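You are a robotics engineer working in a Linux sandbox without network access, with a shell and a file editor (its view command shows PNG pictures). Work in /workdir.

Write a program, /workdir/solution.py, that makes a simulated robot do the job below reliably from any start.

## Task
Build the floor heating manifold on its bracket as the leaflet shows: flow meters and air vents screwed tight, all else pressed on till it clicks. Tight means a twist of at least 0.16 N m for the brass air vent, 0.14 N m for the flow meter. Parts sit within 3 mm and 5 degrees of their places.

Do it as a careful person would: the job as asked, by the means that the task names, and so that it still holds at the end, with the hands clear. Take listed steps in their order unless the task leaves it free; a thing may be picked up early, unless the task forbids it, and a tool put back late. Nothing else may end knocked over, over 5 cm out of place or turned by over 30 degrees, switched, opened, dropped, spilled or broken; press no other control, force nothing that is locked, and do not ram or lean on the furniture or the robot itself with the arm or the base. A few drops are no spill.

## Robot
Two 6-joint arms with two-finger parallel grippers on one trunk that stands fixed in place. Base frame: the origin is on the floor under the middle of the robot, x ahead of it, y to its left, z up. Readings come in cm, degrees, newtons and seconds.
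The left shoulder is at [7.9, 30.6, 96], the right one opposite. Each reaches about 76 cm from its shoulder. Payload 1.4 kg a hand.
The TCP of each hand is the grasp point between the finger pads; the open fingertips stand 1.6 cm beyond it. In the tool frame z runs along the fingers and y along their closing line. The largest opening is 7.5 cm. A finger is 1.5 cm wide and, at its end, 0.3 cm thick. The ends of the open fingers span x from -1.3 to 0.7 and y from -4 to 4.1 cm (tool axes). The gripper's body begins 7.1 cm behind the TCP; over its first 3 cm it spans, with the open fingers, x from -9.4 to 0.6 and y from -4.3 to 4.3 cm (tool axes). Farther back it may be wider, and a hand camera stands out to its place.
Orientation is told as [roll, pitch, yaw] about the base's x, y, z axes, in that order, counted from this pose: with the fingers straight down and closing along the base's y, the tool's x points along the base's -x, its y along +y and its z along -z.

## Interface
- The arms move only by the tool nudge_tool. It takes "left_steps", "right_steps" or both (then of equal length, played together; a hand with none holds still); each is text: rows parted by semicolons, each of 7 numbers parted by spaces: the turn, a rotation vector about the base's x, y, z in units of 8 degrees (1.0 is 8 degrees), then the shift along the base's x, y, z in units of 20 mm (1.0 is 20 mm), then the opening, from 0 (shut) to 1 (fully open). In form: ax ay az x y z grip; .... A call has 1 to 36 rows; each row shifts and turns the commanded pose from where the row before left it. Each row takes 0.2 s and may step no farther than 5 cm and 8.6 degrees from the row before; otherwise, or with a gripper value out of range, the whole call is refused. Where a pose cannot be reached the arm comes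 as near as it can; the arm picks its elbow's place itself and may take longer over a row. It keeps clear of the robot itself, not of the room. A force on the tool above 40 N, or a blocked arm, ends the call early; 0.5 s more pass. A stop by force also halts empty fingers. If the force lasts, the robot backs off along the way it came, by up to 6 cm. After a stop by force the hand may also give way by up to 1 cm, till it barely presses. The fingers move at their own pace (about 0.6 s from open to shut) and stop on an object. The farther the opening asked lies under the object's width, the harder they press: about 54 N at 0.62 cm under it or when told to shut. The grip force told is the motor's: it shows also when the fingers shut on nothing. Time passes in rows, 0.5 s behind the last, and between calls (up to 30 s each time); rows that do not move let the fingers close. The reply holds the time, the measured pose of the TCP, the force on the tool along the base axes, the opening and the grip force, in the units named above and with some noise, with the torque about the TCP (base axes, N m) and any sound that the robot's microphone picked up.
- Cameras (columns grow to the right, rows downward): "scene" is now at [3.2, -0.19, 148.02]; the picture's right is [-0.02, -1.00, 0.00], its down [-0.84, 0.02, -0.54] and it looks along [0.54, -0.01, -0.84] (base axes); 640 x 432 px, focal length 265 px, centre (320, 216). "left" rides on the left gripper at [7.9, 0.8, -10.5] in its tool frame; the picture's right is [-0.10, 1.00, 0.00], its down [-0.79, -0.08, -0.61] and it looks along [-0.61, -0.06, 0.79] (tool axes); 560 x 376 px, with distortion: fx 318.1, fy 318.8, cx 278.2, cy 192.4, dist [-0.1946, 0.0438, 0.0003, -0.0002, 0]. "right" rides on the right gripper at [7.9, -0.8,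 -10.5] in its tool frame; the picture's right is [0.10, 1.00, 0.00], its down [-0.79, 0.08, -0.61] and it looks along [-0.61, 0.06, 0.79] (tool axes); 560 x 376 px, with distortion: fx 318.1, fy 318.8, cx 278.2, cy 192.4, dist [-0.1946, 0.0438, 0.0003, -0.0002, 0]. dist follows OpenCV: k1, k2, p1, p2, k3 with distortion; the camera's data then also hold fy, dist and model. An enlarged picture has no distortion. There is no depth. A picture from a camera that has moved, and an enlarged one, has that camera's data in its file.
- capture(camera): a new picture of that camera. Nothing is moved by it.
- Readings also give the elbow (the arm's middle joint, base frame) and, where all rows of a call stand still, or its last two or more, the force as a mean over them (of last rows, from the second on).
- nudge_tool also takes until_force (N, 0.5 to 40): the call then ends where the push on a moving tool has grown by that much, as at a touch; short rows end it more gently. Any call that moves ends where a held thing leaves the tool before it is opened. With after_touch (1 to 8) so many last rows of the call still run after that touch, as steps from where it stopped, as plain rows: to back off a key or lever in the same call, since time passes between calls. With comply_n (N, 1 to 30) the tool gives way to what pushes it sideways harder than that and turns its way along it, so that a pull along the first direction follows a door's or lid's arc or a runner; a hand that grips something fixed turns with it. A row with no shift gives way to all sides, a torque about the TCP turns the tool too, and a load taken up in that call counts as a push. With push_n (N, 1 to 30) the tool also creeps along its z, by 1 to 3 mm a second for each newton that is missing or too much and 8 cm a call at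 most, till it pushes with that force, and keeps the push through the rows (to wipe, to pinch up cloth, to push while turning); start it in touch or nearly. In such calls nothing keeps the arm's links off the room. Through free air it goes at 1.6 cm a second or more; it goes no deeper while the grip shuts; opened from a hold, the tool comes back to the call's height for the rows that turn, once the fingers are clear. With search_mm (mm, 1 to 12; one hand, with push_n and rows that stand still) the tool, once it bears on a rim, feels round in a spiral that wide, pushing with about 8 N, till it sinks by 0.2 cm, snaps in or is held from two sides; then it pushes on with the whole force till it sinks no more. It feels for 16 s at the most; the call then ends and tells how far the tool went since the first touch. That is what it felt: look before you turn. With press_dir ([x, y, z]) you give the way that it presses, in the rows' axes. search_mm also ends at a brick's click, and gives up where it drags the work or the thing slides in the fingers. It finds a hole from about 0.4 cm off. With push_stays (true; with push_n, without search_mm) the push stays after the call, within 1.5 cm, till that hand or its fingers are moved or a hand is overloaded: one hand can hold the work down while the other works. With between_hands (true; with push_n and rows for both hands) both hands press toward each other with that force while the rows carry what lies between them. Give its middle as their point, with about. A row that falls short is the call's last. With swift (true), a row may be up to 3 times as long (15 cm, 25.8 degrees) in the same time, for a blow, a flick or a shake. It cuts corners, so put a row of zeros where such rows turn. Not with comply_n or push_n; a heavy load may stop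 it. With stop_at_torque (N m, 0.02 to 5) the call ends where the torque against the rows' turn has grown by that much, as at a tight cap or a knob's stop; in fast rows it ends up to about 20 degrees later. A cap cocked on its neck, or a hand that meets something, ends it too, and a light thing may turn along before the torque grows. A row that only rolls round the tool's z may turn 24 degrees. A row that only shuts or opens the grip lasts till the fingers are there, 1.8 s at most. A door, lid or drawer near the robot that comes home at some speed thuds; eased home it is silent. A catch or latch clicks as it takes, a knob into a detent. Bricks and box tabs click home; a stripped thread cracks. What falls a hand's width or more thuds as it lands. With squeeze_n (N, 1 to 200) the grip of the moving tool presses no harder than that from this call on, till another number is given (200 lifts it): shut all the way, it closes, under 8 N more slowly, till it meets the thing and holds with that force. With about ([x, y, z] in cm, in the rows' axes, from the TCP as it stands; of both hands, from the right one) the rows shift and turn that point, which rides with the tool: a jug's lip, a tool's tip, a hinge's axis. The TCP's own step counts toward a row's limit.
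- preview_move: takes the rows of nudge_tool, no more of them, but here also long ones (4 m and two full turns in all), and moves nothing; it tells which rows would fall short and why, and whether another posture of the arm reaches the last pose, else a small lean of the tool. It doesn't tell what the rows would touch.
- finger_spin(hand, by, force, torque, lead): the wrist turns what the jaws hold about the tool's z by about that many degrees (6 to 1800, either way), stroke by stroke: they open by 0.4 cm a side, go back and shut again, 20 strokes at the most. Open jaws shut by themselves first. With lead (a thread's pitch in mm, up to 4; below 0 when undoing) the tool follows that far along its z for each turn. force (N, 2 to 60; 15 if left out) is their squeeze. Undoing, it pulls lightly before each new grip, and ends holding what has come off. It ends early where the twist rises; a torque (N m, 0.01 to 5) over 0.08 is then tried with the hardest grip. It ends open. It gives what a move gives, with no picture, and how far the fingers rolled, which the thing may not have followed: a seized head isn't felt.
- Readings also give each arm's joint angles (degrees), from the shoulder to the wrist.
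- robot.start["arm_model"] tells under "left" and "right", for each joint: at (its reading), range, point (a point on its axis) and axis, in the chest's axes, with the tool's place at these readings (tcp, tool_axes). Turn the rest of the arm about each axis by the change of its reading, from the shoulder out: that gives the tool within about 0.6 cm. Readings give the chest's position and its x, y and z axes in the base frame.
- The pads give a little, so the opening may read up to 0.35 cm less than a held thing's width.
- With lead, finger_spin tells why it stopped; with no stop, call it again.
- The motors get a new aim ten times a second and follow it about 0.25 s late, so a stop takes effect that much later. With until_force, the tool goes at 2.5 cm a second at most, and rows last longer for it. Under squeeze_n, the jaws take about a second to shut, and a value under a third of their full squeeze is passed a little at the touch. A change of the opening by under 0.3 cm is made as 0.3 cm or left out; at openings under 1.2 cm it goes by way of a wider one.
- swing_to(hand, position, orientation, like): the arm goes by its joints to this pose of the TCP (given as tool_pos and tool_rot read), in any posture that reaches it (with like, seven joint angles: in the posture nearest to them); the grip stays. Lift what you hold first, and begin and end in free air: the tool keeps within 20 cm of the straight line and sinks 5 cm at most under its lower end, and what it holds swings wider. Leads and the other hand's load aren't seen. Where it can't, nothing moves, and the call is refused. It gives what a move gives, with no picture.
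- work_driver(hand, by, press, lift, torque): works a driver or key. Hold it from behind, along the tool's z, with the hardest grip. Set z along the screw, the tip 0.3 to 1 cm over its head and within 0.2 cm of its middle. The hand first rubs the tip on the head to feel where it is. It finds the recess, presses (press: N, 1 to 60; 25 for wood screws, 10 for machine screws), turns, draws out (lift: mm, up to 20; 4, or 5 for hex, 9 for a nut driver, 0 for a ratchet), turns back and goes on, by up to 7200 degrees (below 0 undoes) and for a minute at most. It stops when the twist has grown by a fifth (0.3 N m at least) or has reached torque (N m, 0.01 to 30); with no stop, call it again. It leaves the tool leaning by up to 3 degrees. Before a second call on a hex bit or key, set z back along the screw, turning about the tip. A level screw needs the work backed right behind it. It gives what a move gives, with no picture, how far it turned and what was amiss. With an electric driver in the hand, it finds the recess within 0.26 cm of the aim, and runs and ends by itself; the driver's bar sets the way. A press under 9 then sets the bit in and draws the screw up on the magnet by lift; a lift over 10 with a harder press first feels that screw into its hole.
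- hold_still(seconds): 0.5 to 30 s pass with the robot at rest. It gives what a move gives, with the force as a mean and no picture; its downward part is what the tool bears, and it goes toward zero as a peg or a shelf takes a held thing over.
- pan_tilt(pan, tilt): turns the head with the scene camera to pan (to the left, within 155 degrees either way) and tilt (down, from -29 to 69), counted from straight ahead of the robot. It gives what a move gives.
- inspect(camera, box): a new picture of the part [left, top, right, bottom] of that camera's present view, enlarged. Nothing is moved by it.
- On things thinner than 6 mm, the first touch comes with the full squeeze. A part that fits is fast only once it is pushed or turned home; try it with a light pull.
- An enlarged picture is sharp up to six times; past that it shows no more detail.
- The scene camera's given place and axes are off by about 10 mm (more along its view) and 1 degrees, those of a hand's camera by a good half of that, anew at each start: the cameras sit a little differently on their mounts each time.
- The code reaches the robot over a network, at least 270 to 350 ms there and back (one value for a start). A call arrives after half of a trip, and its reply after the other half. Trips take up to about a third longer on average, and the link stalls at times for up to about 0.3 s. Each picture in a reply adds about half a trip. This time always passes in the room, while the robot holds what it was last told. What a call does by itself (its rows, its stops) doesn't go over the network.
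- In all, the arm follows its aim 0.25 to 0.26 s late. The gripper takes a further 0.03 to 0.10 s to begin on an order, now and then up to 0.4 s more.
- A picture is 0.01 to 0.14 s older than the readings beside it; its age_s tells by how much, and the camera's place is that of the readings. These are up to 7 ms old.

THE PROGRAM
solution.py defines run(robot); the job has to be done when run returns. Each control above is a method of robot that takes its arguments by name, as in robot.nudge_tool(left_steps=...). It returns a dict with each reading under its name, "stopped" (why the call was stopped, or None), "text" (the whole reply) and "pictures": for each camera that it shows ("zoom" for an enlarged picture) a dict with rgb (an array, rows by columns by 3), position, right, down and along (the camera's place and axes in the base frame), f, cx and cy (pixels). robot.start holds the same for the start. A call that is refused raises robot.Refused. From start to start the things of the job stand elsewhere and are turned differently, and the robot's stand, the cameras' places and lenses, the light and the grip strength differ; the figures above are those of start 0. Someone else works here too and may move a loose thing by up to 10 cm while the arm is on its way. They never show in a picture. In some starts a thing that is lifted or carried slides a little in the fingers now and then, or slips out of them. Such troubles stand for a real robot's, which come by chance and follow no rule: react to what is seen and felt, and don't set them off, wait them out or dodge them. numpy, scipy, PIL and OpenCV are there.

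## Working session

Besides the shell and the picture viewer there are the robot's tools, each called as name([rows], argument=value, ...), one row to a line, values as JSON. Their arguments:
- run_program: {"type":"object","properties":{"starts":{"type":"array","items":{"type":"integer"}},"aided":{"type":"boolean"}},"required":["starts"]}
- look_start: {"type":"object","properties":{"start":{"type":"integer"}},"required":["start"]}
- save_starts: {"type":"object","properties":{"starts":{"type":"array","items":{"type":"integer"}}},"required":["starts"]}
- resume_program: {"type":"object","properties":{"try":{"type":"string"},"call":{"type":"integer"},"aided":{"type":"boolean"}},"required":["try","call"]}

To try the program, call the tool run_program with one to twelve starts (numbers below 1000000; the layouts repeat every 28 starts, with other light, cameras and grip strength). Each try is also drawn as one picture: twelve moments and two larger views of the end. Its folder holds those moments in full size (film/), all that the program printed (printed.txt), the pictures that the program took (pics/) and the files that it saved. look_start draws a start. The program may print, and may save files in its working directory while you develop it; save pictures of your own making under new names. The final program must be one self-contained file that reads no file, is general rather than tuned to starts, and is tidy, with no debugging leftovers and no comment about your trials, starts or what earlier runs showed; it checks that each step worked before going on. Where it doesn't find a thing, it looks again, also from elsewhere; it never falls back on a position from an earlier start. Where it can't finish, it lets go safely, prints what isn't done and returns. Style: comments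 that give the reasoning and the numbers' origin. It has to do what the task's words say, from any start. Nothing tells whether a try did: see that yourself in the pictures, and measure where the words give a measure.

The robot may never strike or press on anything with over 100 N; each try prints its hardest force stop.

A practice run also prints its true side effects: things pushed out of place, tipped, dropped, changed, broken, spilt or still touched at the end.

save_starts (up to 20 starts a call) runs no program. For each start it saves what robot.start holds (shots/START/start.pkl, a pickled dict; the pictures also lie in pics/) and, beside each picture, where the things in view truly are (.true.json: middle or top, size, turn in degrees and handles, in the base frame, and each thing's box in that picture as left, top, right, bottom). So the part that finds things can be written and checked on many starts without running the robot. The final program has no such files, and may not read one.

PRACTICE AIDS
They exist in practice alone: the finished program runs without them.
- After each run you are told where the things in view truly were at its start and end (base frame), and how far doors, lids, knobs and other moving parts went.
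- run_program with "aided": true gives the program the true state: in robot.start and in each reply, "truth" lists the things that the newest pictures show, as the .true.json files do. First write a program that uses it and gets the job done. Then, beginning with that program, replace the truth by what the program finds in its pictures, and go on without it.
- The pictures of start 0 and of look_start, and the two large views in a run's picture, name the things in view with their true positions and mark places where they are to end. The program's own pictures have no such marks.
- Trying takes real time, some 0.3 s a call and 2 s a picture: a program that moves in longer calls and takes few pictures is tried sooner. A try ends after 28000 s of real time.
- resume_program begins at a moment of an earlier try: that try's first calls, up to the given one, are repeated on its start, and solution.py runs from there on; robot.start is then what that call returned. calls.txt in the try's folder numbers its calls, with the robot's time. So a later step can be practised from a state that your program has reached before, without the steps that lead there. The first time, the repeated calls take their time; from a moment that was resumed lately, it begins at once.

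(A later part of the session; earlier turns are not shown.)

```bash
cd /workdir; cat final.py; cat src/10_shape.py src/25_models.py; ls src; cat src/9* 2>/dev/null | head
```

```text
"""Builds the final solution.py from src (drops the development notes)."""
import ast,glob,re,sys
text=''.join(open(f).read() for f in sorted(glob.glob('src/[0-8]*.py')))
lines=text.split('\n');drop=set()
for node in ast.walk(ast.parse(text)):
    if isinstance(node,ast.Expr) and isinstance(node.value,ast.Call) and isinstance(node.value.func,ast.Attribute) and node.value.func.attr=='note':
        drop|=set(range(node.lineno-1,node.end_lineno))
    if isinstance(node,ast.FunctionDef) and node.name=='note':
        drop|=set(range(node.lineno-1,node.end_lineno+1))
out='\n'.join(l for i,l in enumerate(lines) if i not in drop)
compile(out,'solution.py','exec')
open(sys.argv[1] if len(sys.argv)>1 else 'solution.py','w').write(out)
print(len(out.split('\n')),'lines; longest',max(map(len,out.split('\n'))),'; over 120:',sum(len(l)>120 for l in out.split('\n')))

# ---------------------------------------------------------------- shapes: visible edges and solid bodies

class Shape:
    """Edges and coloured spots to look for in pictures, and convex solids that hide them and block the hand."""

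    def __init__(self):
        self.lines, self.rings, self.cones, self.rods = [], [], [], []
        self.solids, self.corners, self.spots = [], [], {}
        self.slab = 0                           # so many of its first solids are slabs on which other things may lie

    def solid(self, corners):
        corners = np.asarray(corners, float)
        self.corners.append(corners)
        self.solids.append(np.unique(ConvexHull(corners).equations.round(7), axis=0))

    def outline(self, corners, closed=True):
        corners = np.asarray(corners, float)
        ends = np.roll(corners, -1, axis=0)
        self.lines += list(zip(corners, ends))[:len(corners) - (not closed)]

    def box(self, xs, ys, zs, edges='top sides bottom'):
        level = [[(xs[i], ys[j], z) for i, j in ((0, 0), (0, 1), (1, 1), (1, 0))] for z in zs]
        self.solid(level[0] + level[1])
        if 'bottom' in edges:
            self.outline(level[0])
        if 'top' in edges:
            self.outline(level[1])
        if 'sides' in edges:
            self.lines += [(np.array(a, float), np.array(b, float)) for a, b in zip(*level)]

    def beam(self, size, radius, ys):
        """A square beam along y that stands on z = 0, with its long edges rounded."""
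        inner, section = size / 2 - radius, []
        for quarter, (x, z) in enumerate(((1, 1), (-1, 1), (-1, -1), (1, -1))):
            self.rods.append((x * inner, size / 2 + z * inner, radius, ys))
            section += [(x * inner + radius * np.cos(a), size / 2 + z * inner + radius * np.sin(a))
                        for a in (quarter + np.arange(4) / 3) * np.pi / 2]
        self.solid([(x, y, z) for x, z in section for y in ys])

    def ring(self, radius, z, at=(0, 0), faces=None):
        """A circular edge. If it is rounded, give the (outward, upward) normals of its two faces: it then shows
        only where one of them is turned away."""
        self.rings.append((at[0], at[1], z, radius, faces))

    def paint(self, colour, point, normal=UP):
        self.spots.setdefault(colour, []).append(np.r_[point, normal])

    def paint_round(self, colour, radius, z, normal, at=(0, 0)):
        """Spots all round; normal is given as (outward, upward)."""
        for a in np.arange(12) * np.pi / 6:
            out = np.array([np.cos(a), np.sin(a), 0])
            self.paint(colour, np.r_[at, z] + radius * out, normal[0] * out + normal[1] * UP)

    def lathe(self, profile, at=(0, 0), rings=None, rounded=()):
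        """A turned body from (radius, z) pairs; rings names the pairs that show as edges (all if None)."""
        turn = np.arange(20) * np.pi / 10
        out = np.c_[np.cos(turn), np.sin(turn)]
        normals = unit(np.diff([(0, profile[0][1]), *profile, (0, profile[-1][1])], axis=0)[:, ::-1] * [1, -1])
        for i, (r, z) in enumerate(profile):
            if rings is None or i in rings or i in rounded:
                self.ring(r, z, at, normals[i:i + 2] if i in rounded else None)
        for (r0, z0), (r1, z1) in zip(profile, profile[1:]):
            if z1 > z0:
                self.cones.append((at[0], at[1], z0, r0, z1, r1))
                self.solid([(*(at + r * way), z) for r, z in ((r0, z0), (r1, z1)) for way in out])
                if r0 != r1:                    # upright planes round a chamfer keep distance() true beside it
                    self.solids[-1] = np.vstack([self.solids[-1], np.c_[out, 0 * turn, -out @ at - max(r0, r1)]])

    def edges(self, eye, step):
        """Points along all edges as seen from eye, with their tangents and the number of their curve."""
        lines, curves = list(self.lines), []
        for x, y, z0, r0, z1, r1 in self.cones:
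            slope = (r1 - r0) / (z1 - z0)
            cosine = (r0 + slope * (eye[2] - z0)) / max(np.hypot(eye[0] - x, eye[1] - y), 1e-6)
            if abs(cosine) < 1 and z1 - z0 > 0.25:
                for side in (-1, 1):
                    a = np.arctan2(eye[1] - y, eye[0] - x) + side * np.arccos(cosine)
                    lines.append([np.array([x + r * np.cos(a), y + r * np.sin(a), z])
                                  for r, z in ((r0, z0), (r1, z1))])
        for (x, z, r, ys), side in product(self.rods, (-1, 1)):
            a = np.arctan2(eye[2] - z, eye[0] - x) + side * np.arccos(r / max(np.hypot(eye[0] - x, eye[2] - z), r))
            lines.append([np.array([x + r * np.cos(a), y, z + r * np.sin(a)]) for y in ys])
        for a, b in lines:
            n = max(2, int(norm(b - a) / step))
            share = (np.arange(n)[:, None] + 0.5) / n
            curves.append((a + share * (b - a), np.tile(unit(b - a), (n, 1))))
        for x, y, z, r, faces in self.rings:
            n = max(10, int(2 * np.pi * r / step))
            a = np.arctan2(y - eye[1], x - eye[0]) + (np.arange(n) + 0.5) * 2 * np.pi / n
            if faces is not None:
                outward = (eye[0] - x) * np.cos(a) + (eye[1] - y) * np.sin(a) - r
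                a = a[np.prod([out * outward + up * (eye[2] - z) for out, up in faces], axis=0) < 0]
            curves.append((np.c_[x + r * np.cos(a), y + r * np.sin(a), 0 * a + z], np.c_[-np.sin(a), np.cos(a), 0 * a]))
        return (np.vstack([c[0] for c in curves]), np.vstack([c[1] for c in curves]),
                np.concatenate([np.full(len(c[0]), i) for i, c in enumerate(curves)]))

    def hides(self, points, eye, grow=-0.02):
        """Which points lie behind a solid, seen from eye (all in this shape's frame)."""
        hidden = np.zeros(len(points), bool)
        rays = eye - points
        lengths = np.einsum('ij,ij->i', rays, rays)
        for planes, corners in zip(self.solids, self.corners):
            middle = corners.mean(0)
            share = np.clip(np.einsum('ij,ij->i', middle - points, rays) / lengths, 0, 1)
            reach = np.linalg.norm(corners - middle, axis=1).max() + 2 * abs(grow)
            near = ~hidden & (np.linalg.norm(points + share[:, None] * rays - middle, axis=1) < reach)
            if near.any():
                outside = points[near] @ planes[:, :3].T + planes[:, 3] - grow
                rate = rays[near] @ planes[:, :3].T
                cut = -outside / np.where(np.abs(rate) < 1e-9, 1e-9, rate)
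                enter = np.where(rate <= -1e-9, cut, 0).max(1)
                leave = np.where(rate > -1e-9, cut, 1).min(1)
                hidden[near] = leave > enter
        return hidden

    @cache
    def bounds(self):
        points = np.vstack(self.corners)
        return points.min(0), points.max(0)

    def middle(self, T=np.eye(4)):
        return carry(T, np.mean(self.bounds(), axis=0))

    def size(self):
        return np.ptp(self.bounds(), axis=0).max()

    def large(self):
        return self.size() > 10

    def colour(self):
        return next(iter(self.spots))

    def heart(self):
        """The middle of its main colour."""
        return np.mean(self.spots[self.colour()], axis=0)[:3]

    @cache
    def hull(self):
        """Points on the solids, a centimetre or less apart along their outer edges."""
        points = np.vstack(self.corners)
        outer = points[ConvexHull(points).vertices]
        if not self.large():
            return outer
        return np.vstack([np.linspace(p, p * [1, 0, 1], 16) for p in outer] + [points[::3]])

    def distance(self, points):
        """About how far each point lies outside the solids (negative within)."""
        return np.min([(points @ planes[:, :3].T + planes[:, 3]).max(1) for planes in self.solids], axis=0)



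# ---------------------------------------------------------------- the kit and the hands, measured from enlarged pictures

TABLE = 74.0                                    # the table's top
REACH = (25.0, -75.0), (77.0, 75.0)             # the corners of the area on it that the arms can work in
BOARD = 1.2                                     # the thickness of the bracket's board
BLOCK = 2.2                                     # the height of the drilled block with the small parts
RIBS = 2.6                                      # the height of the rest on which the bars are delivered
RAILS = {'blue': (0.0, 0.0, 4.5), 'red': (10.0, 0.0, 8.5)}      # each rail's middle, on the bracket
PORTS = (5.5, 0.0, -5.5)                        # the three circuits along a bar, from the left
POCKET, VENT_PORT = 11.8, -11.8                 # the thermometer's and the vent's places along a bar
BODY = 3.2                                      # a bar's body is this square


def bracket_shape():
    """Origin on the table under the blue rail's middle, x toward the red rail."""
    shape = Shape()
    shape.box((-4.5, 14.5), (-16, 16), (0, BOARD), 'top')
    shape.slab = 1
    for x in (-3, 13):
        for y in (-14.5, 14.5):
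            shape.ring(0.38, BOARD, (x, y))
    for colour, (x, _, z) in RAILS.items():
        shape.box((x - 2, x + 2), (-9.4, 9.4), (z - 0.36, z), 'top bottom')
        for y in PORTS:
            shape.ring(1.04, z, (x, y))
        for ys in ((7.8, 9.4), (-7.8, -9.4)):
            shape.box((x - 1.96, x + 1.96), ys, (BOARD, z - 0.36), 'sides bottom')
            for side in (-1, 1):
                clip = [[(x + side * a, y, z + b) for a, b in ((1.67, 0), (1.67, 1.7), (1.93, 2.2), (2.05, 2.2), (2.05, 0))]
                        for y in ys]
                shape.solid(clip[0] + clip[1])
                shape.paint(colour, (x + side * 1.86 - 0.2, np.mean(ys), z + 1.2), (-1, 0, 0))
                for face in clip:
                    shape.outline(face, closed=False)
                for i in (0, 3, 4):
                    shape.outline([clip[0][i], clip[1][i]], closed=False)
    return shape


def bar_shape(colour):
    """Origin under the body's middle, y toward the big nut."""
    shape, half = Shape(), BODY / 2
    shape.beam(BODY, 0.5, (-13.5, 13.5))
    for y in (-9.0, -8.2, 8.2, 9.0):
        shape.outline([(-half + 0.5, y, BODY), (half - 0.5, y, BODY)], closed=False)
        for x in (-half, half):
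            shape.outline([(x, y, 0.5), (x, y, BODY - 0.5)], closed=False)
    for y, across, roll in product((-8.6, 8.6), (-0.8, 0.8), range(0, 360, 90)):
        shape.paint(colour, rot([0, roll, 0]) @ [across, y, half] + half * UP, rot([0, roll, 0]) @ UP)
    for y in PORTS + (VENT_PORT,):
        shape.paint_round('brass', 1.0, BODY + (1.6 if colour == 'blue' and y in PORTS else 0.9), (0, 1), (0, y))
    shape.paint_round('brass', 0.82, BODY + 1.3, (1, 0), (0, POCKET))
    for y in PORTS:
        shape.paint_round('brass', 0.92, -0.9, (1, 0), (0, y))
    for y, across, roll in product((14.5, 15.0, 15.5), (-0.4, 0.4), range(30, 360, 60)):
        shape.paint('brass', rot([0, roll, 0]) @ [across, y, 1.52] + half * UP, rot([0, roll, 0]) @ UP)
    for y in (VENT_PORT,) + (PORTS if colour == 'red' else ()):
        shape.lathe([(1.28, BODY), (1.28, BODY + 0.82), (1.2, BODY + 0.9)], (0, y))
        shape.ring(0.9, BODY + 0.9, (0, y))
    for y in PORTS if colour == 'blue' else ():
        shape.lathe([(1.65, BODY + 0.25), (1.65, BODY + 0.45), (1.33, BODY + 0.45), (1.33, BODY + 1.45), (1.21, BODY + 1.6)],
                    (0, y), rings=(3, 4))
    for y in PORTS:
        shape.lathe([(0.75, -1.8), (0.91, -1.63), (0.91, 0)], (0, y), rings=(1,))
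    shape.lathe([(0.81, BODY), (0.81, BODY + 2.1)], (0, POCKET))
    shape.ring(0.5, BODY + 2.1, (0, POCKET))
    nut, plug = ([[(r * np.sin(a), y, half + r * np.cos(a)) for a in np.arange(6) * np.pi / 3] for y in ys]
                 for r, ys in ((1.75, (13.9, 16.15)), (1.25, (-13.5, -14.75))))
    shape.solid(nut[0] + nut[1])
    shape.solid(plug[0] + plug[1])
    for face in nut:
        shape.outline(face)
    for edge in zip(*nut):
        shape.outline(edge, closed=False)
    return shape


def turned_shape(profile, rings, colours, marks=(), rounded=()):
    """A small part from (radius, height above its foot) pairs. Of these, rings show as edges; marks are further
    circles on it. colours holds (colour, radius, height, normal) of bands of spots, its main colour first."""
    shape = Shape()
    shape.lathe(profile, rings=rings, rounded=rounded)
    for radius, z in marks:
        shape.ring(radius, z)
    for band in colours:
        shape.paint_round(*band)
    return shape


def dial_shape(colour):
    return turned_shape([(0.3, 0), (0.3, 2.0), (1.85, 2.0), (2.0, 2.17), (2.0, 3.12), (1.85, 3.3)], (0,),
                        [(colour, 2.0, 2.6, SIDE), (colour, 1.2, 2.0, UNDER), ('white', 1.3, 3.3, TOP)],
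                        [(1.68, 3.3)], rounded=(2, 3, 4, 5))


def slab_shape(length, width, bottom, top):
    shape = Shape()
    shape.box((-length / 2, length / 2), (-width / 2, width / 2), (bottom, top))
    shape.slab = 1
    return shape


def block_shape():
    shape = slab_shape(17.5, 18, 0, BLOCK)
    for x, y in product((-3, 3), (-7.5, -3, 0, 3, 7.5)):
        shape.paint('wood', (x, y, BLOCK))
    return shape


def rest_shape():
    """A board with two ribs, across which the bars lie."""
    shape = slab_shape(15, 22, 0, 0.8)
    for ys in ((8.0, 9.6), (-8.0, -9.6)):
        shape.box((-7.5, 7.5), ys, (0.8, RIBS))
    shape.slab = 3
    return shape


def trunk_shape():
    """The robot's own body below its shoulders, as preview_move tells it."""
    shape = Shape()
    shape.box((-20, 17.5), (-46, 46), (0, 85))
    return shape


SIDE, TOP, UNDER = (1, 0), (0, 1), (0, -1)
SHAPES = {
    'bracket': bracket_shape(),
    'table': slab_shape(200, 200, -50, 0),
    'trunk': trunk_shape(),
    'block': block_shape(),
    'rest': rest_shape(),
    'blue bar': bar_shape('blue'),
    'red bar': bar_shape('red'),
    'flow meter': turned_shape(
        [(0.78, 0), (0.78, 0.8), (1.27, 0.8), (1.27, 2.48), (1.18, 2.58), (0.8, 2.58), (0.8, 6.22), (0.58, 6.42)], (0, 2, 5),
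        [('black', 1.27, 1.3, SIDE), ('black', 1.27, 2.1, SIDE), ('black', 1.05, 2.6, TOP),
         ('grey', 0.8, 4.5, SIDE), ('grey', 0.8, 5.7, SIDE), ('brass', 0.35, 0, UNDER)], rounded=(3, 4, 6, 7)),
    'air vent': turned_shape(
        [(0.78, 0), (0.78, 0.8), (1.21, 0.8), (1.21, 1.8), (1.6, 1.8), (1.65, 1.94), (1.65, 4.8), (1.44, 5.0),
         (0.4, 5.0), (0.4, 5.77)], (0, 8, 9),
        [('brass', 1.65, 2.3, SIDE), ('brass', 1.65, 3.3, SIDE), ('brass', 1.65, 4.3, SIDE),
         ('brass', 1.4, 1.8, UNDER), ('brass', 1.1, 5.0, TOP)], rounded=(4, 5, 6, 7)),
    'collar': turned_shape(
        [(1.68, 0.02), (1.68, 1.45), (1.65, 1.45), (1.65, 1.79)], (0, 1, 3),
        [('red', 1.68, 0.5, SIDE), ('red', 1.22, 1.8, TOP), ('red', 1.45, 0, UNDER)], [(0.78, 1.8), (1.33, 0)]),
    'valve head': turned_shape(
        [(1.95, 0.03), (1.95, 1.29), (2.02, 1.29), (2.02, 4.78), (1.78, 5.02), (1.04, 5.02), (1.04, 5.37)], (0, 2, 5, 6),
        [('white', 2.02, 2.0, SIDE), ('white', 2.02, 3.2, SIDE), ('white', 2.02, 4.4, SIDE), ('white', 1.5, 5.02, TOP),
         ('blue', 0.6, 5.4, TOP)], [(1.42, 0)], rounded=(3, 4)),
    'blue thermometer': dial_shape('blue'),
    'red thermometer': dial_shape('red'),
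}


@cache
def finger_shape(width):
    """Both fingers in the tool's frame at this opening, with the edges that the hand's camera sees."""
    shape = Shape()
    for side in (-1, 1):
        def at(points):
            return [(x, side * (width / 2 + y), z) for x, y, z in points]
        shape.outline(at([(0.58, 0.223, 1.45), (0.58, 0.7, -1.19), (0.607, 2.24, -4.95)]), closed=False)
        shape.outline(at([(0.607, 2.26, -5.25), (0.607, 2.26, -6.2)]), closed=False)
        shape.outline(at([(-0.69, 0, 1.45), (-2.05, 0.03, 0), (-4.11, 0.17, -2.3)]), closed=False)
        shape.outline(at([(0.48, 0.02, 1.6), (0.48, 0.18, 1.6)]), closed=False)
        tip = [(0.5, 0, 1.6), (0.5, 0.2, 1.6), (-0.55, 0, 1.6), (-0.55, 0.2, 1.6)]
        middle = [(0.55, 0, -1.19), (0.55, 0.66, -1.19), (-3.1, 0.1, -1.19), (-3.1, 0.3, -1.19)]
        root = [(0.55, 0, -4.95), (0.55, 2.2, -4.95), (-8.0, 0.3, -4.6), (-8.0, 1.0, -4.6)]
        end = [(x, y, -7.1) for x in (0.55, -9.4) for y in (0, 2.2)]
        for a, b in ((tip, middle), (middle, root), (root, end)):
            shape.solid(at(a + b))
    return shape


def camera_mount(side):
    """The hand camera's pose in the tool's frame, as the robot's description gives it."""
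    s = 1 if side == 'left' else -1
    axes = np.array([[-0.10 * s, 0.995, 0], [-0.787, -0.079 * s, -0.612], [-0.609, -0.061 * s, 0.791]]).T
    return pose([7.93, 0.8 * s, -10.5], Rotation.from_matrix(axes).as_matrix())
00_base.py
10_shape.py
20_view.py
25_models.py
28_find.py
30_chain.py
40_arm.py
45_plan.py
50_cell.py
55_survey.py
60_fitter.py
70_job.py
```

```bash
cd /workdir; ls; wc -l src/*; cat src/00_base.py; cat final.py
```

```text
__pycache__
c1.py
c2.py
c3.py
c4.py
c5.py
c6.py
c7.py
cal.py
dev.py
devarm.py
devx.py
e1.py
e2.py
e3.py
e4.py
e5.py
e6.py
e7.py
e8.py
ed.py
exp.py
final.py
gl.py
he.py
kin.py
last.sh
lib.py
mk.sh
montage.py
mv.py
ov.py
pe.sh
pics
pk.py
ps.py
res.sh
runs
sd.py
sec.sh
shots
sm.sh
solution.py
src
start0
t1.py
t10.py
t11.py
t12.py
t13.py
t14.py
t15.py
t16.py
t2.py
t20.py
t21.py
t22.py
t3.py
t30.py
t31.py
t32.py
t4.py
t40.py
t41.py
t42.py
t43.py
t44.py
t45.py
t46.py
t5.py
t50.py
t51.py
t52.py
t53.py
t54.py
t55.py
t6.py
t60.py
t61.py
t62.py
t63.py
t64.py
t65.py
t66.py
t67.py
t7.py
t70.py
t71.py
t72.py
t73.py
t74.py
t8.py
t80.py
t81.py
t82.py
t83.py
t84.py
t85.py
t86.py
t87.py
t9.py
tmp
util.py
    85 src/00_base.py
   150 src/10_shape.py
   216 src/20_view.py
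   182 src/25_models.py
   176 src/28_find.py
    61 src/30_chain.py
   242 src/40_arm.py
   151 src/45_plan.py
   182 src/50_cell.py
   188 src/55_survey.py
   340 src/60_fitter.py
   228 src/70_job.py
  2201 total
from collections import namedtuple
from contextlib import suppress
from functools import cache
from itertools import product

import cv2
import numpy as np
from scipy.spatial import ConvexHull, cKDTree
from scipy.spatial.transform import Rotation

UP = np.array([0.0, 0.0, 1.0])
FINGERS_DOWN = np.diag([-1.0, 1.0, -1.0])       # the tool's axes at roll = pitch = yaw = 0


# ---------------------------------------------------------------- poses (4 x 4, cm and degrees)

def rot(vector):
    """The rotation by a rotation vector in degrees."""
    return cv2.Rodrigues(np.radians(np.asarray(vector, float)))[0]


def rotvec(R):
    return np.degrees(Rotation.from_matrix(R).as_rotvec())


def pose(position=(0, 0, 0), R=None):
    T = np.eye(4)
    T[:3, 3] = position
    if R is not None:
        T[:3, :3] = R
    return T


def flat(position, yaw=0.0):
    return pose(position, rot([0, 0, yaw]))


def inv(T):
    return pose(-T[:3, :3].T @ T[:3, 3], T[:3, :3].T)


def carry(T, points):
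    return np.asarray(points, float) @ T[:3, :3].T + T[:3, 3]


def nudged(T, step, about=None):
    """T turned by step[3:] about a point (its own origin if none is given) and shifted by step[:3]."""
    about = T[:3, 3] if about is None else np.asarray(about, float)
    R = rot(step[3:])
    return pose(about - R @ about + step[:3], R) @ T


def lifted(T, height):
    return pose(height * UP) @ T


def gap(goal, T):
    """The step for nudged() that takes T to goal."""
    return np.r_[goal[:3, 3] - T[:3, 3], rotvec(goal[:3, :3] @ T[:3, :3].T)]


def norm(v):
    return float(np.linalg.norm(v))


def unit(v):
    return np.asarray(v, float) / np.linalg.norm(v, axis=-1, keepdims=True)


def yaw_of(T):
    return float(np.degrees(np.arctan2(T[1, 0], T[0, 0])))


def lean_of(T):
    return float(np.degrees(np.arccos(np.clip(T[2, 2], -1, 1))))


def wrap(angle):
    return (angle + 180.0) % 360.0 - 180.0


def attitude(azimuth, tilt):
    """Tool axes with a level closing line, the fingers raised by tilt from straight down toward azimuth."""
    return rot([0, 0, azimuth]) @ rot([0, -tilt, 0]) @ FINGERS_DOWN

"""Builds the final solution.py from src (drops the development notes)."""
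import ast,glob,re,sys
text=''.join(open(f).read() for f in sorted(glob.glob('src/[0-8]*.py')))
lines=text.split('\n');drop=set()
for node in ast.walk(ast.parse(text)):
    if isinstance(node,ast.Expr) and isinstance(node.value,ast.Call) and isinstance(node.value.func,ast.Attribute) and node.value.func.attr=='note':
        drop|=set(range(node.lineno-1,node.end_lineno))
    if isinstance(node,ast.FunctionDef) and node.name=='note':
        drop|=set(range(node.lineno-1,node.end_lineno+1))
out='\n'.join(l for i,l in enumerate(lines) if i not in drop)
compile(out,'solution.py','exec')
open(sys.argv[1] if len(sys.argv)>1 else 'solution.py','w').write(out)
print(len(out.split('\n')),'lines; longest',max(map(len,out.split('\n'))),'; over 120:',sum(len(l)>120 for l in out.split('\n')))
```

```bash
cd /workdir; cat src/60_fitter.py
```

```text
# ---------------------------------------------------------------- taking a part and bringing it to its place

# Heights of a part's foot over its seat: from clear up it is free of everything, at rim it stands if it misses its
# hole, below throat it is surely in, and at loose it lies before it is pressed or screwed home. Then its weight in N.
Fitting = namedtuple('Fitting', 'clear rim throat loose weight', defaults=[0.0])
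FITTINGS = {
    'blue bar': Fitting(2.2, 2.2, 1.55, 0.2, 5.5),
    'red bar': Fitting(2.2, 2.2, 1.55, 0.2, 5.5),
    'flow meter': Fitting(0.8, 0.8, 0.63, 0.53),
    'air vent': Fitting(0.8, 0.8, 0.63, 0.53),
    'collar': Fitting(5.2, 3.8, 3.25, 0.0),
    'valve head': Fitting(1.15, 1.15, 0.75, 0.3),
    'blue thermometer': Fitting(2.0, 2.0, 1.55, 0.4),
    'red thermometer': Fitting(2.0, 2.0, 1.55, 0.4),
}
# The grips to turn the threaded parts by: deep enough for the pads not to roll off when they slip.
THREADED = {'flow meter': [Grip(1.0, 0.55, 2.54, 28)], 'air vent': [Grip(2.1, 0.8, 3.24, 27), Grip(3.0, 0.8, 3.24, 27)]}
THREAD = 1080                                   # degrees from loose to home
TIGHT = 0.22                                    # N m: a good third more than is asked for the vents
WRIST_FORCE = 19.0                              # N across the fingers; under much more the wrist counts as blocked

Plan = namedtuple('Plan', 'merit arm thing grip tilt take_azimuth set_azimuth end_azimuth')
Stroke = namedtuple('Stroke', 'merit arm grip tilt first last')


def sweep_from(comfort, start):
    """The azimuth up to which the hand can turn clockwise from AZIMUTHS[start], by 120 degrees at most."""
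    end = start
    while end > max(0, start - 16) and comfort[end - 1] > 0.2:
        end -= 1
    return AZIMUTHS[end]


def regripped(place, plan):
    """The place, spun about the part's axis by as much as the plan turns the part."""
    return place @ flat([0, 0, 0], plan.set_azimuth - plan.take_azimuth)


class Fitter(Surveyor):
    """The skills that the job is made of."""

    def settings(self, arm, grip, things, seat):
        """The tilts at which this arm can set one of these like things into the seat, and their rows of comforts."""
        name = things[0].name
        sets = comforts(arm, seat, grip, FITTINGS[name].clear + 1.0, self.obstacles(*things) + [Thing(name, seat)]
                        + [thing for thing in things if not thing.stands_in(seat)])
        if name not in THREADED:                # a level hand cannot press down hard enough
            sets *= np.clip((80 - TILTS[:, None]) / 20, 0.1, 1)
        return TILTS[sets.any(1)], sets[sets.any(1)]

    def plans(self, arm, grip, things, seat):
        """The ways for this arm to bring one of these like things to the seat with this grip."""
        tilts, sets = self.settings(arm, grip, things, seat)
        for thing in sorted(things, key=lambda thing: norm(thing.pose[:3, 3] - arm.chain.points[0])) if len(tilts) else ():
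            takes, puts = comforts(arm, thing.pose, grip, 2.5, self.obstacles(), tilts), sets
            one_heading = thing.shape.large() or thing.stands_in(seat)
            if one_heading:
                takes = puts = np.minimum(takes, sets)
            # Among equals, take the middle of what is possible; to start a thread, leave room to turn.
            takes, puts = (c + 0.2 * cv2.GaussianBlur(c, (0, 0), 1.5) * (c > 0) for c in (takes, puts))
            plans = []
            for tilt, take, put, comfort in zip(tilts, takes, puts, sets):
                ends = np.array([sweep_from(comfort, k) for k in range(len(AZIMUTHS))])
                put = put * (0.4 + 0.6 * np.minimum((AZIMUTHS - ends) / 75, 1) if thing.name in THREADED else 1)
                if take.any() and put.any():
                    plans.append(Plan(min(take.max(), put.max()) - 0.004 * abs(tilt - 40), arm, thing, grip, tilt,
                                      AZIMUTHS[(put if one_heading else take).argmax()], AZIMUTHS[put.argmax()],
                                      ends[put.argmax()]))
            yield from sorted(plans, key=lambda plan: -plan.merit)[:1]

    def plan(self, things, seat):
        """The first way that is comfortable, or else the best one; None if there is none."""
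        best = None
        for arm in sorted(self.arms.values(), key=lambda arm: norm(things[0].pose[:3, 3] - arm.chain.points[0])):
            for plan in (plan for grip in GRIPS[things[0].name] for plan in self.plans(arm, grip, things, seat)):
                if plan.merit > 0.8:
                    return plan
                if not best or plan.merit > best.merit:
                    best = plan
        return best

    def settle(self, arm, goal, point, within=0.15):
        """Goes straight to the goal; each move scatters by a millimetre, so it tries till this point is near enough."""
        for _ in range(4):
            arm.move(arm.straight(goal, 0.8))
            miss = carry(arm.here(), point) - carry(goal, point)
            if max(norm(miss[:2]), abs(miss[2])) < within or arm.bears():
                break
        if norm(miss) > 0.8:
            arm.snags.append(goal)
            raise Trouble('%s arm stays %.1f cm off its aim' % (arm.side, norm(miss)))

    def grasp(self, arm, thing, grip):
        arm.hand(0, grip.squeeze)
        self.note('  width', arm.width())
        if not -0.33 < arm.width() - grip.width < 0.25:
            raise Trouble('the fingers shut to %.1f cm on the %s' % (arm.width(), thing.name))

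    def take(self, plan):
        """Closes in on a part in three steps, with a look at each, and grips it."""
        self.note('plan', plan.merit, plan.arm.side, plan.thing.name, plan.thing.pose[:2, 3], lean_of(plan.thing.pose), plan.grip[:3], *plan[4:])
        arm, thing, grip = plan.arm, plan.thing, plan.grip

        def at():
            return grip_pose(thing.pose, grip, plan.take_azimuth, plan.tilt)

        self.make_way_for(arm)
        arm.opening, arm.squeeze = opening_for(grip.width), 200
        for _ in range(3):
            noted = thing.middle()
            self.travel(arm, self.standoff(arm, at(), thing))
            self.locate_thing(arm, *arm.look(), thing, 0.4)
            if norm(thing.middle() - noted) < 1:
                break
            if not comforts(arm, thing.pose, grip, 2.5, self.obstacles(), [plan.tilt], [plan.take_azimuth]).any():
                raise Trouble('the %s is out of this grip\'s reach now' % thing.name)
        arm.move(arm.straight(lifted(at(), 1.0), 1.5), rest=3)
        self.locate_thing(arm, *arm.look(), thing, 0.2)
        for _ in range(3):
            self.settle(arm, at(), TOE)
            grounded = arm.bears()              # a fingertip is on the table: it can get no lower
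            if grounded:
                arm.move(arm.straight(lifted(arm.here(), 0.2)))
            view, q = arm.look(thing)
            self.locate_thing(arm, view, q, thing, 0.2)
            miss = carry(arm.pose_at(q), TOE) - carry(at(), TOE)
            if norm(miss[:2]) < 0.25 and (grounded or abs(miss[2]) < 0.17):
                break
        hold = inv(arm.pose_at(q)) @ thing.pose
        self.grasp(arm, thing, grip)
        hold[1, 3] -= carry(hold @ grip.frame, grip.height * UP)[1]         # the fingers have centred it
        arm.held, arm.hold, thing.level = thing, hold, False

    def lift(self, arm):
        arm.load, arm.held.aloft = FITTINGS[arm.held.name].weight, True
        arm.move(arm.toward(lifted(arm.here(), 2.5), 1.0), rest=0)

    def align(self, arm, seat, height):
        """Brings the held part over its seat, and looks till both the part and the hand are where they should be."""
        for _ in range(4):
            self.settle(arm, lifted(seat, height) @ inv(arm.hold), arm.hold[:3, 3])
            view, q = arm.look()
            self.check_hold(arm, view, q)
            self.locate_hand(arm, view, q)
            off = gap(arm.here() @ arm.hold, lifted(seat, height))
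            self.note('  off', off)
            if norm(off[:2]) < 0.15 and abs(off[2]) < 0.3 and norm(off[3:5]) < 1.2:
                break

    def lower(self, arm, seat, height):
        arm.follow(arm.straight(lifted(seat, height) @ inv(arm.hold), 0.4))

    def gauge(self, arm, seat):
        """How far the held part is off its seat, while it touches there."""
        view, q = arm.look()
        self.check_hold(arm, view, q)
        seen = self.see_hand(arm, view, q, give=0.2)
        off = gap((seen[0] if seen else arm.here()) @ arm.hold, seat)
        self.note('  gauge', off, 'by joints', gap(arm.here() @ arm.hold, seat)[:3], arm.force())
        return off

    def felt(self, arm, seat):
        """The seat moved sideways to where the joints feel the part in its hole: aimed there, nothing jams."""
        return pose(np.r_[gap(arm.here() @ arm.hold, seat)[:2], 0]) @ seat

    def sink(self, arm, seat, aim):
        """Lowers the held part into its hole, aiming so far beside it. If it bears on the rim, it is led round a
        spiral. Gives the seat as felt, or None if it did not go in."""
        fitting = FITTINGS[arm.held.name]
        aimed = pose(aim) @ lifted(seat, fitting.throat - 0.1)
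        self.lower(arm, aimed, 0)
        for radii in ([], 0.1 + 0.017 * np.arange(30)):
            spots = [rot([0, 0, 36 * k]) @ [radius, 0, 0] for k, radius in enumerate(radii)] + [np.zeros(3)]
            arm.follow([arm.within_reach(pose(spot) @ aimed @ inv(arm.hold)) for spot in spots], push=(0, 0, -2))
            off = self.gauge(arm, seat)
            if off[2] < fitting.throat and norm(off[:2]) < 0.45:
                for height in (fitting.loose + 0.6, fitting.loose - 0.1)[fitting.throat < fitting.loose + 0.8:]:
                    self.lower(arm, self.felt(arm, seat), height)
                return self.felt(arm, seat)

    def enter(self, arm, seat):
        """Brings the held part into its hole from above. The camera is least sure of its distance, so after a miss
        the part is lifted and aimed a little nearer or farther."""
        for shift in (0, -0.15, 0.15, -0.3, 0.3, 0):
            aim = shift * unit(arm.pose_at(arm.goal)[:3, 2] * [1, 1, 0])
            self.align(arm, pose(aim) @ seat, FITTINGS[arm.held.name].rim + 0.45)
            felt = self.sink(arm, seat, aim)
            if felt is not None:
                return felt
        raise Trouble('the %s does not go in' % arm.held.name)

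    def holds(self, arm, seat, height):
        """Whether the part stays down when the hand rises by 7 mm, which pulls with about 5 N."""
        self.lower(arm, seat, height + 0.7)
        stays = self.gauge(arm, seat)[2] < height + 0.25
        if stays:
            self.lower(arm, seat, height)
        return stays

    def start_thread(self, arm, seat, felt, angle):
        """Turns the part that lies in its hole while pushing lightly, till its thread has caught."""
        loose = FITTINGS[arm.held.name].loose
        for _ in range(3):
            turned = [felt @ flat([0, 0, loose - 0.1], a) for a in np.arange(0, angle - 1, -7.5)]
            arm.follow([arm.within_reach(T @ inv(arm.hold)) for T in turned], push=(0, 0, -4))
            if self.holds(arm, felt @ flat([0, 0, 0], angle), loose):
                arm.held.caught, arm.held.turned = True, -angle
                return
            arm.move([arm.within_reach(lifted(T, 0.9) @ inv(arm.hold)) for T in turned[::-1]])
            felt = self.enter(arm, seat)
        raise Trouble('the thread of the %s does not catch' % arm.held.name)

    def push_for(self, arm, force):
        """A push of this size, as nearly downward as the weak wrist can bear: the rest goes along the fingers."""
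        fingers = arm.chain.forward(arm.goal)[:3, 2]
        lean = max(0.0, np.arccos(-fingers[2]) - np.arcsin(WRIST_FORCE / max(force, WRIST_FORCE)))
        return force * (np.sin(lean) * unit(fingers * [1, 1, 0]) - np.cos(lean) * UP)

    def press(self, arm, seat):
        """Pushes the held part harder and harder till it clicks, but stays under the robot's force stop of 40 N.
        It is wriggled meanwhile, so that neither it nor the joints stick."""
        arm.load, home = 0.0, lifted(seat, FITTINGS[arm.held.name].loose - 0.1)
        twist = 0 if arm.held.shape.large() else 3.5
        wriggle = [arm.within_reach(nudged(home, np.r_[0, 0, 0, turn]) @ inv(arm.hold)) for turn in
                   ((1, 0, twist), (0, 1, 0), (-1, 0, -twist), (0, -1, 0), (0, 0, 0))]
        for force in range(0, 55, 5):
            arm.follow(wriggle if force > 5 else wriggle[-1:], push=self.push_for(arm, force), rest=1)
            self.note('  push', force, gap(arm.here() @ arm.hold, seat)[:3], arm.force(), arm.heard)
            if arm.clicked() or norm(arm.force()) > 32:
                break
        arm.follow(wriggle[-1:])
        if not (arm.clicked() or self.holds(arm, seat, 0.0)):
            self.lower(arm, home, 0)
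            raise Trouble('the %s does not click' % arm.held.name)
        arm.held.caught = True

    def release(self, arm, opening):
        thing, arm.held, arm.load = arm.held, None, 0.0
        arm.hand(opening)
        arm.move(arm.toward(lifted(arm.pose_at(arm.goal), 0.8), 1.0), rest=0)
        arm.move(arm.toward(self.standoff(arm, arm.pose_at(arm.goal), thing)), rest=3)

    def put(self, arm, T):
        """Sets the held part down at pose T, where it need not enter anything, and lets go."""
        thing = arm.held
        self.lift(arm)
        self.travel(arm, lifted(T, 2.5) @ inv(arm.hold))
        self.align(arm, T, 1.2)
        self.lower(arm, T, -0.1)
        thing.pose, thing.aloft = T if thing.shape.large() else spun(T), False
        self.release(arm, opening_for(arm.width()))
        self.locate_thing(arm, *arm.look(), thing, 0.6)

    def in_place(self, arm, thing):
        """Whether this hand's camera sees a thing at the bracket at its noted pose."""
        view, q = arm.look()
        self.locate_hand(arm, view, q)
        T = arm.pose_at(q)
        _, fit = refit(view, T @ arm.mount, thing.shape, thing.pose, [0.1, 0.1, 0.3, 0.5, 0.5, 0], self.covers(arm, T, thing))
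        self.note('  inspect', thing.name, fit.support, fit.count, fit.x)
        return fit.support > 0.4 and norm(fit.x[:3]) < 0.3

    def inspect(self, arm, thing):
        """Makes sure of a mounted part: from where the hand has let go of it, or else from elsewhere."""
        if not (arm and self.in_place(arm, thing)):
            arm = self.go_to_see(thing)
            if not (arm and self.in_place(arm, thing)):
                thing.caught = False
                raise Trouble('the %s is not in its place' % thing.name)

    # ---- threads: the wrist cannot roll about an upright axis this far out, so the whole hand swings round the part

    def arc(self, arm, foot, grip, tilt, first, last):
        return [arm.within_reach(grip_pose(foot, grip, azimuth, tilt))
                for azimuth in np.linspace(first, last, int(abs(last - first) / 8) + 2)[1:]]

    def best_stroke(self, thing, foot, handy):
        """The grip that allows the widest swing; the arm that is already there counts a little more."""
        strokes = []
        for arm, grip in product(self.arms.values(), THREADED[thing.name]):
            for tilt, comfort in zip(TILTS, comforts(arm, foot, grip, 0.8, self.obstacles(), looking=False)):
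                for k in np.flatnonzero(comfort > 0.2):
                    last = sweep_from(comfort, k)
                    least = comfort[(AZIMUTHS >= last) & (AZIMUTHS <= AZIMUTHS[k])].min()
                    merit = (AZIMUTHS[k] - last) * (1 + least) * (1.2 if arm is handy else 1) - 0.3 * abs(tilt - 45)
                    strokes.append(Stroke(merit, arm, grip, tilt, AZIMUTHS[k], last))
        stroke = max(strokes, key=lambda stroke: stroke.merit, default=None)
        if not stroke or stroke.first - stroke.last < 20:
            raise Trouble('no hand can turn the %s' % thing.name)
        return stroke

    def turn(self, thing, foot, stroke, last, **options):
        """Grips a part, swings round it to the azimuth last and lets go. Gives the azimuth reached, and whether
        the twist stopped the swing."""
        _, arm, grip, tilt, first, _ = stroke
        self.settle(arm, grip_pose(foot, grip, first, tilt), TOE, 0.25)
        self.grasp(arm, thing, grip)
        stopped = False
        try:
            arm.follow(self.arc(arm, foot, grip, tilt, first, last), **options)
        except Trouble as trouble:
            if 'torque' not in str(trouble):
                raise
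            stopped = True
        reached = np.degrees(np.arctan2(*(inv(foot) @ arm.here())[1::-1, 2]))
        self.note('  turned', first - reached, stopped, arm.reply[arm.side + '_torque'], arm.width())
        arm.hand(opening_for(grip.width))
        return reached, stopped

    def screw(self, thing, seat, handy):
        """Turns a started thread home, till the twist stops stroke after stroke. Gives the arm that did it."""
        foot = lifted(seat, FITTINGS[thing.name].loose / 2)
        _, arm, grip, tilt, first, last = stroke = self.best_stroke(thing, foot, handy)
        self.note('  stroke', arm.side, grip[0], tilt, first, last)
        self.make_way_for(arm)
        arm.opening = opening_for(grip.width)
        middle = (first + last) / 2
        self.travel(arm, self.standoff(arm, grip_pose(foot, grip, middle, tilt), thing))
        self.locate_hand(arm, *arm.look())
        arm.move(arm.straight(grip_pose(lifted(foot, 0.8), grip, middle, tilt), 1.5))
        self.locate_hand(arm, *arm.look())
        arm.move(self.arc(arm, lifted(foot, 0.8), grip, tilt, middle, first))
        self.locate_hand(arm, *arm.look())
        # The joints' friction can feign a stop. So one that comes before the thread's end must recur five times.
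        stops, limit = 0, thing.turned + 1.5 * THREAD
        while stops < (2 if thing.turned > THREAD - 40 else 5):
            if thing.turned > limit:
                raise Trouble('the %s does not get tight' % thing.name)
            reached, stopped = self.turn(thing, foot, stroke, last, stop_at_torque=TIGHT)
            stops = stops + 1 if stopped else 0
            thing.turned += first - reached
            arm.move(self.arc(arm, foot, grip, tilt, reached, first), rest=0)
        # A stop lets the hand recoil, which may ease the thread. So the last stroke is a plain one: its squeeze
        # lets the pads slip at about 0.35 N m, twice what is asked and still gentle.
        reached, _ = self.turn(thing, foot, stroke, max(last, first - 35))
        arm.move(self.arc(arm, foot, grip, tilt, reached, middle), rest=0)
        self.release(arm, opening_for(grip.width))
        return arm
```

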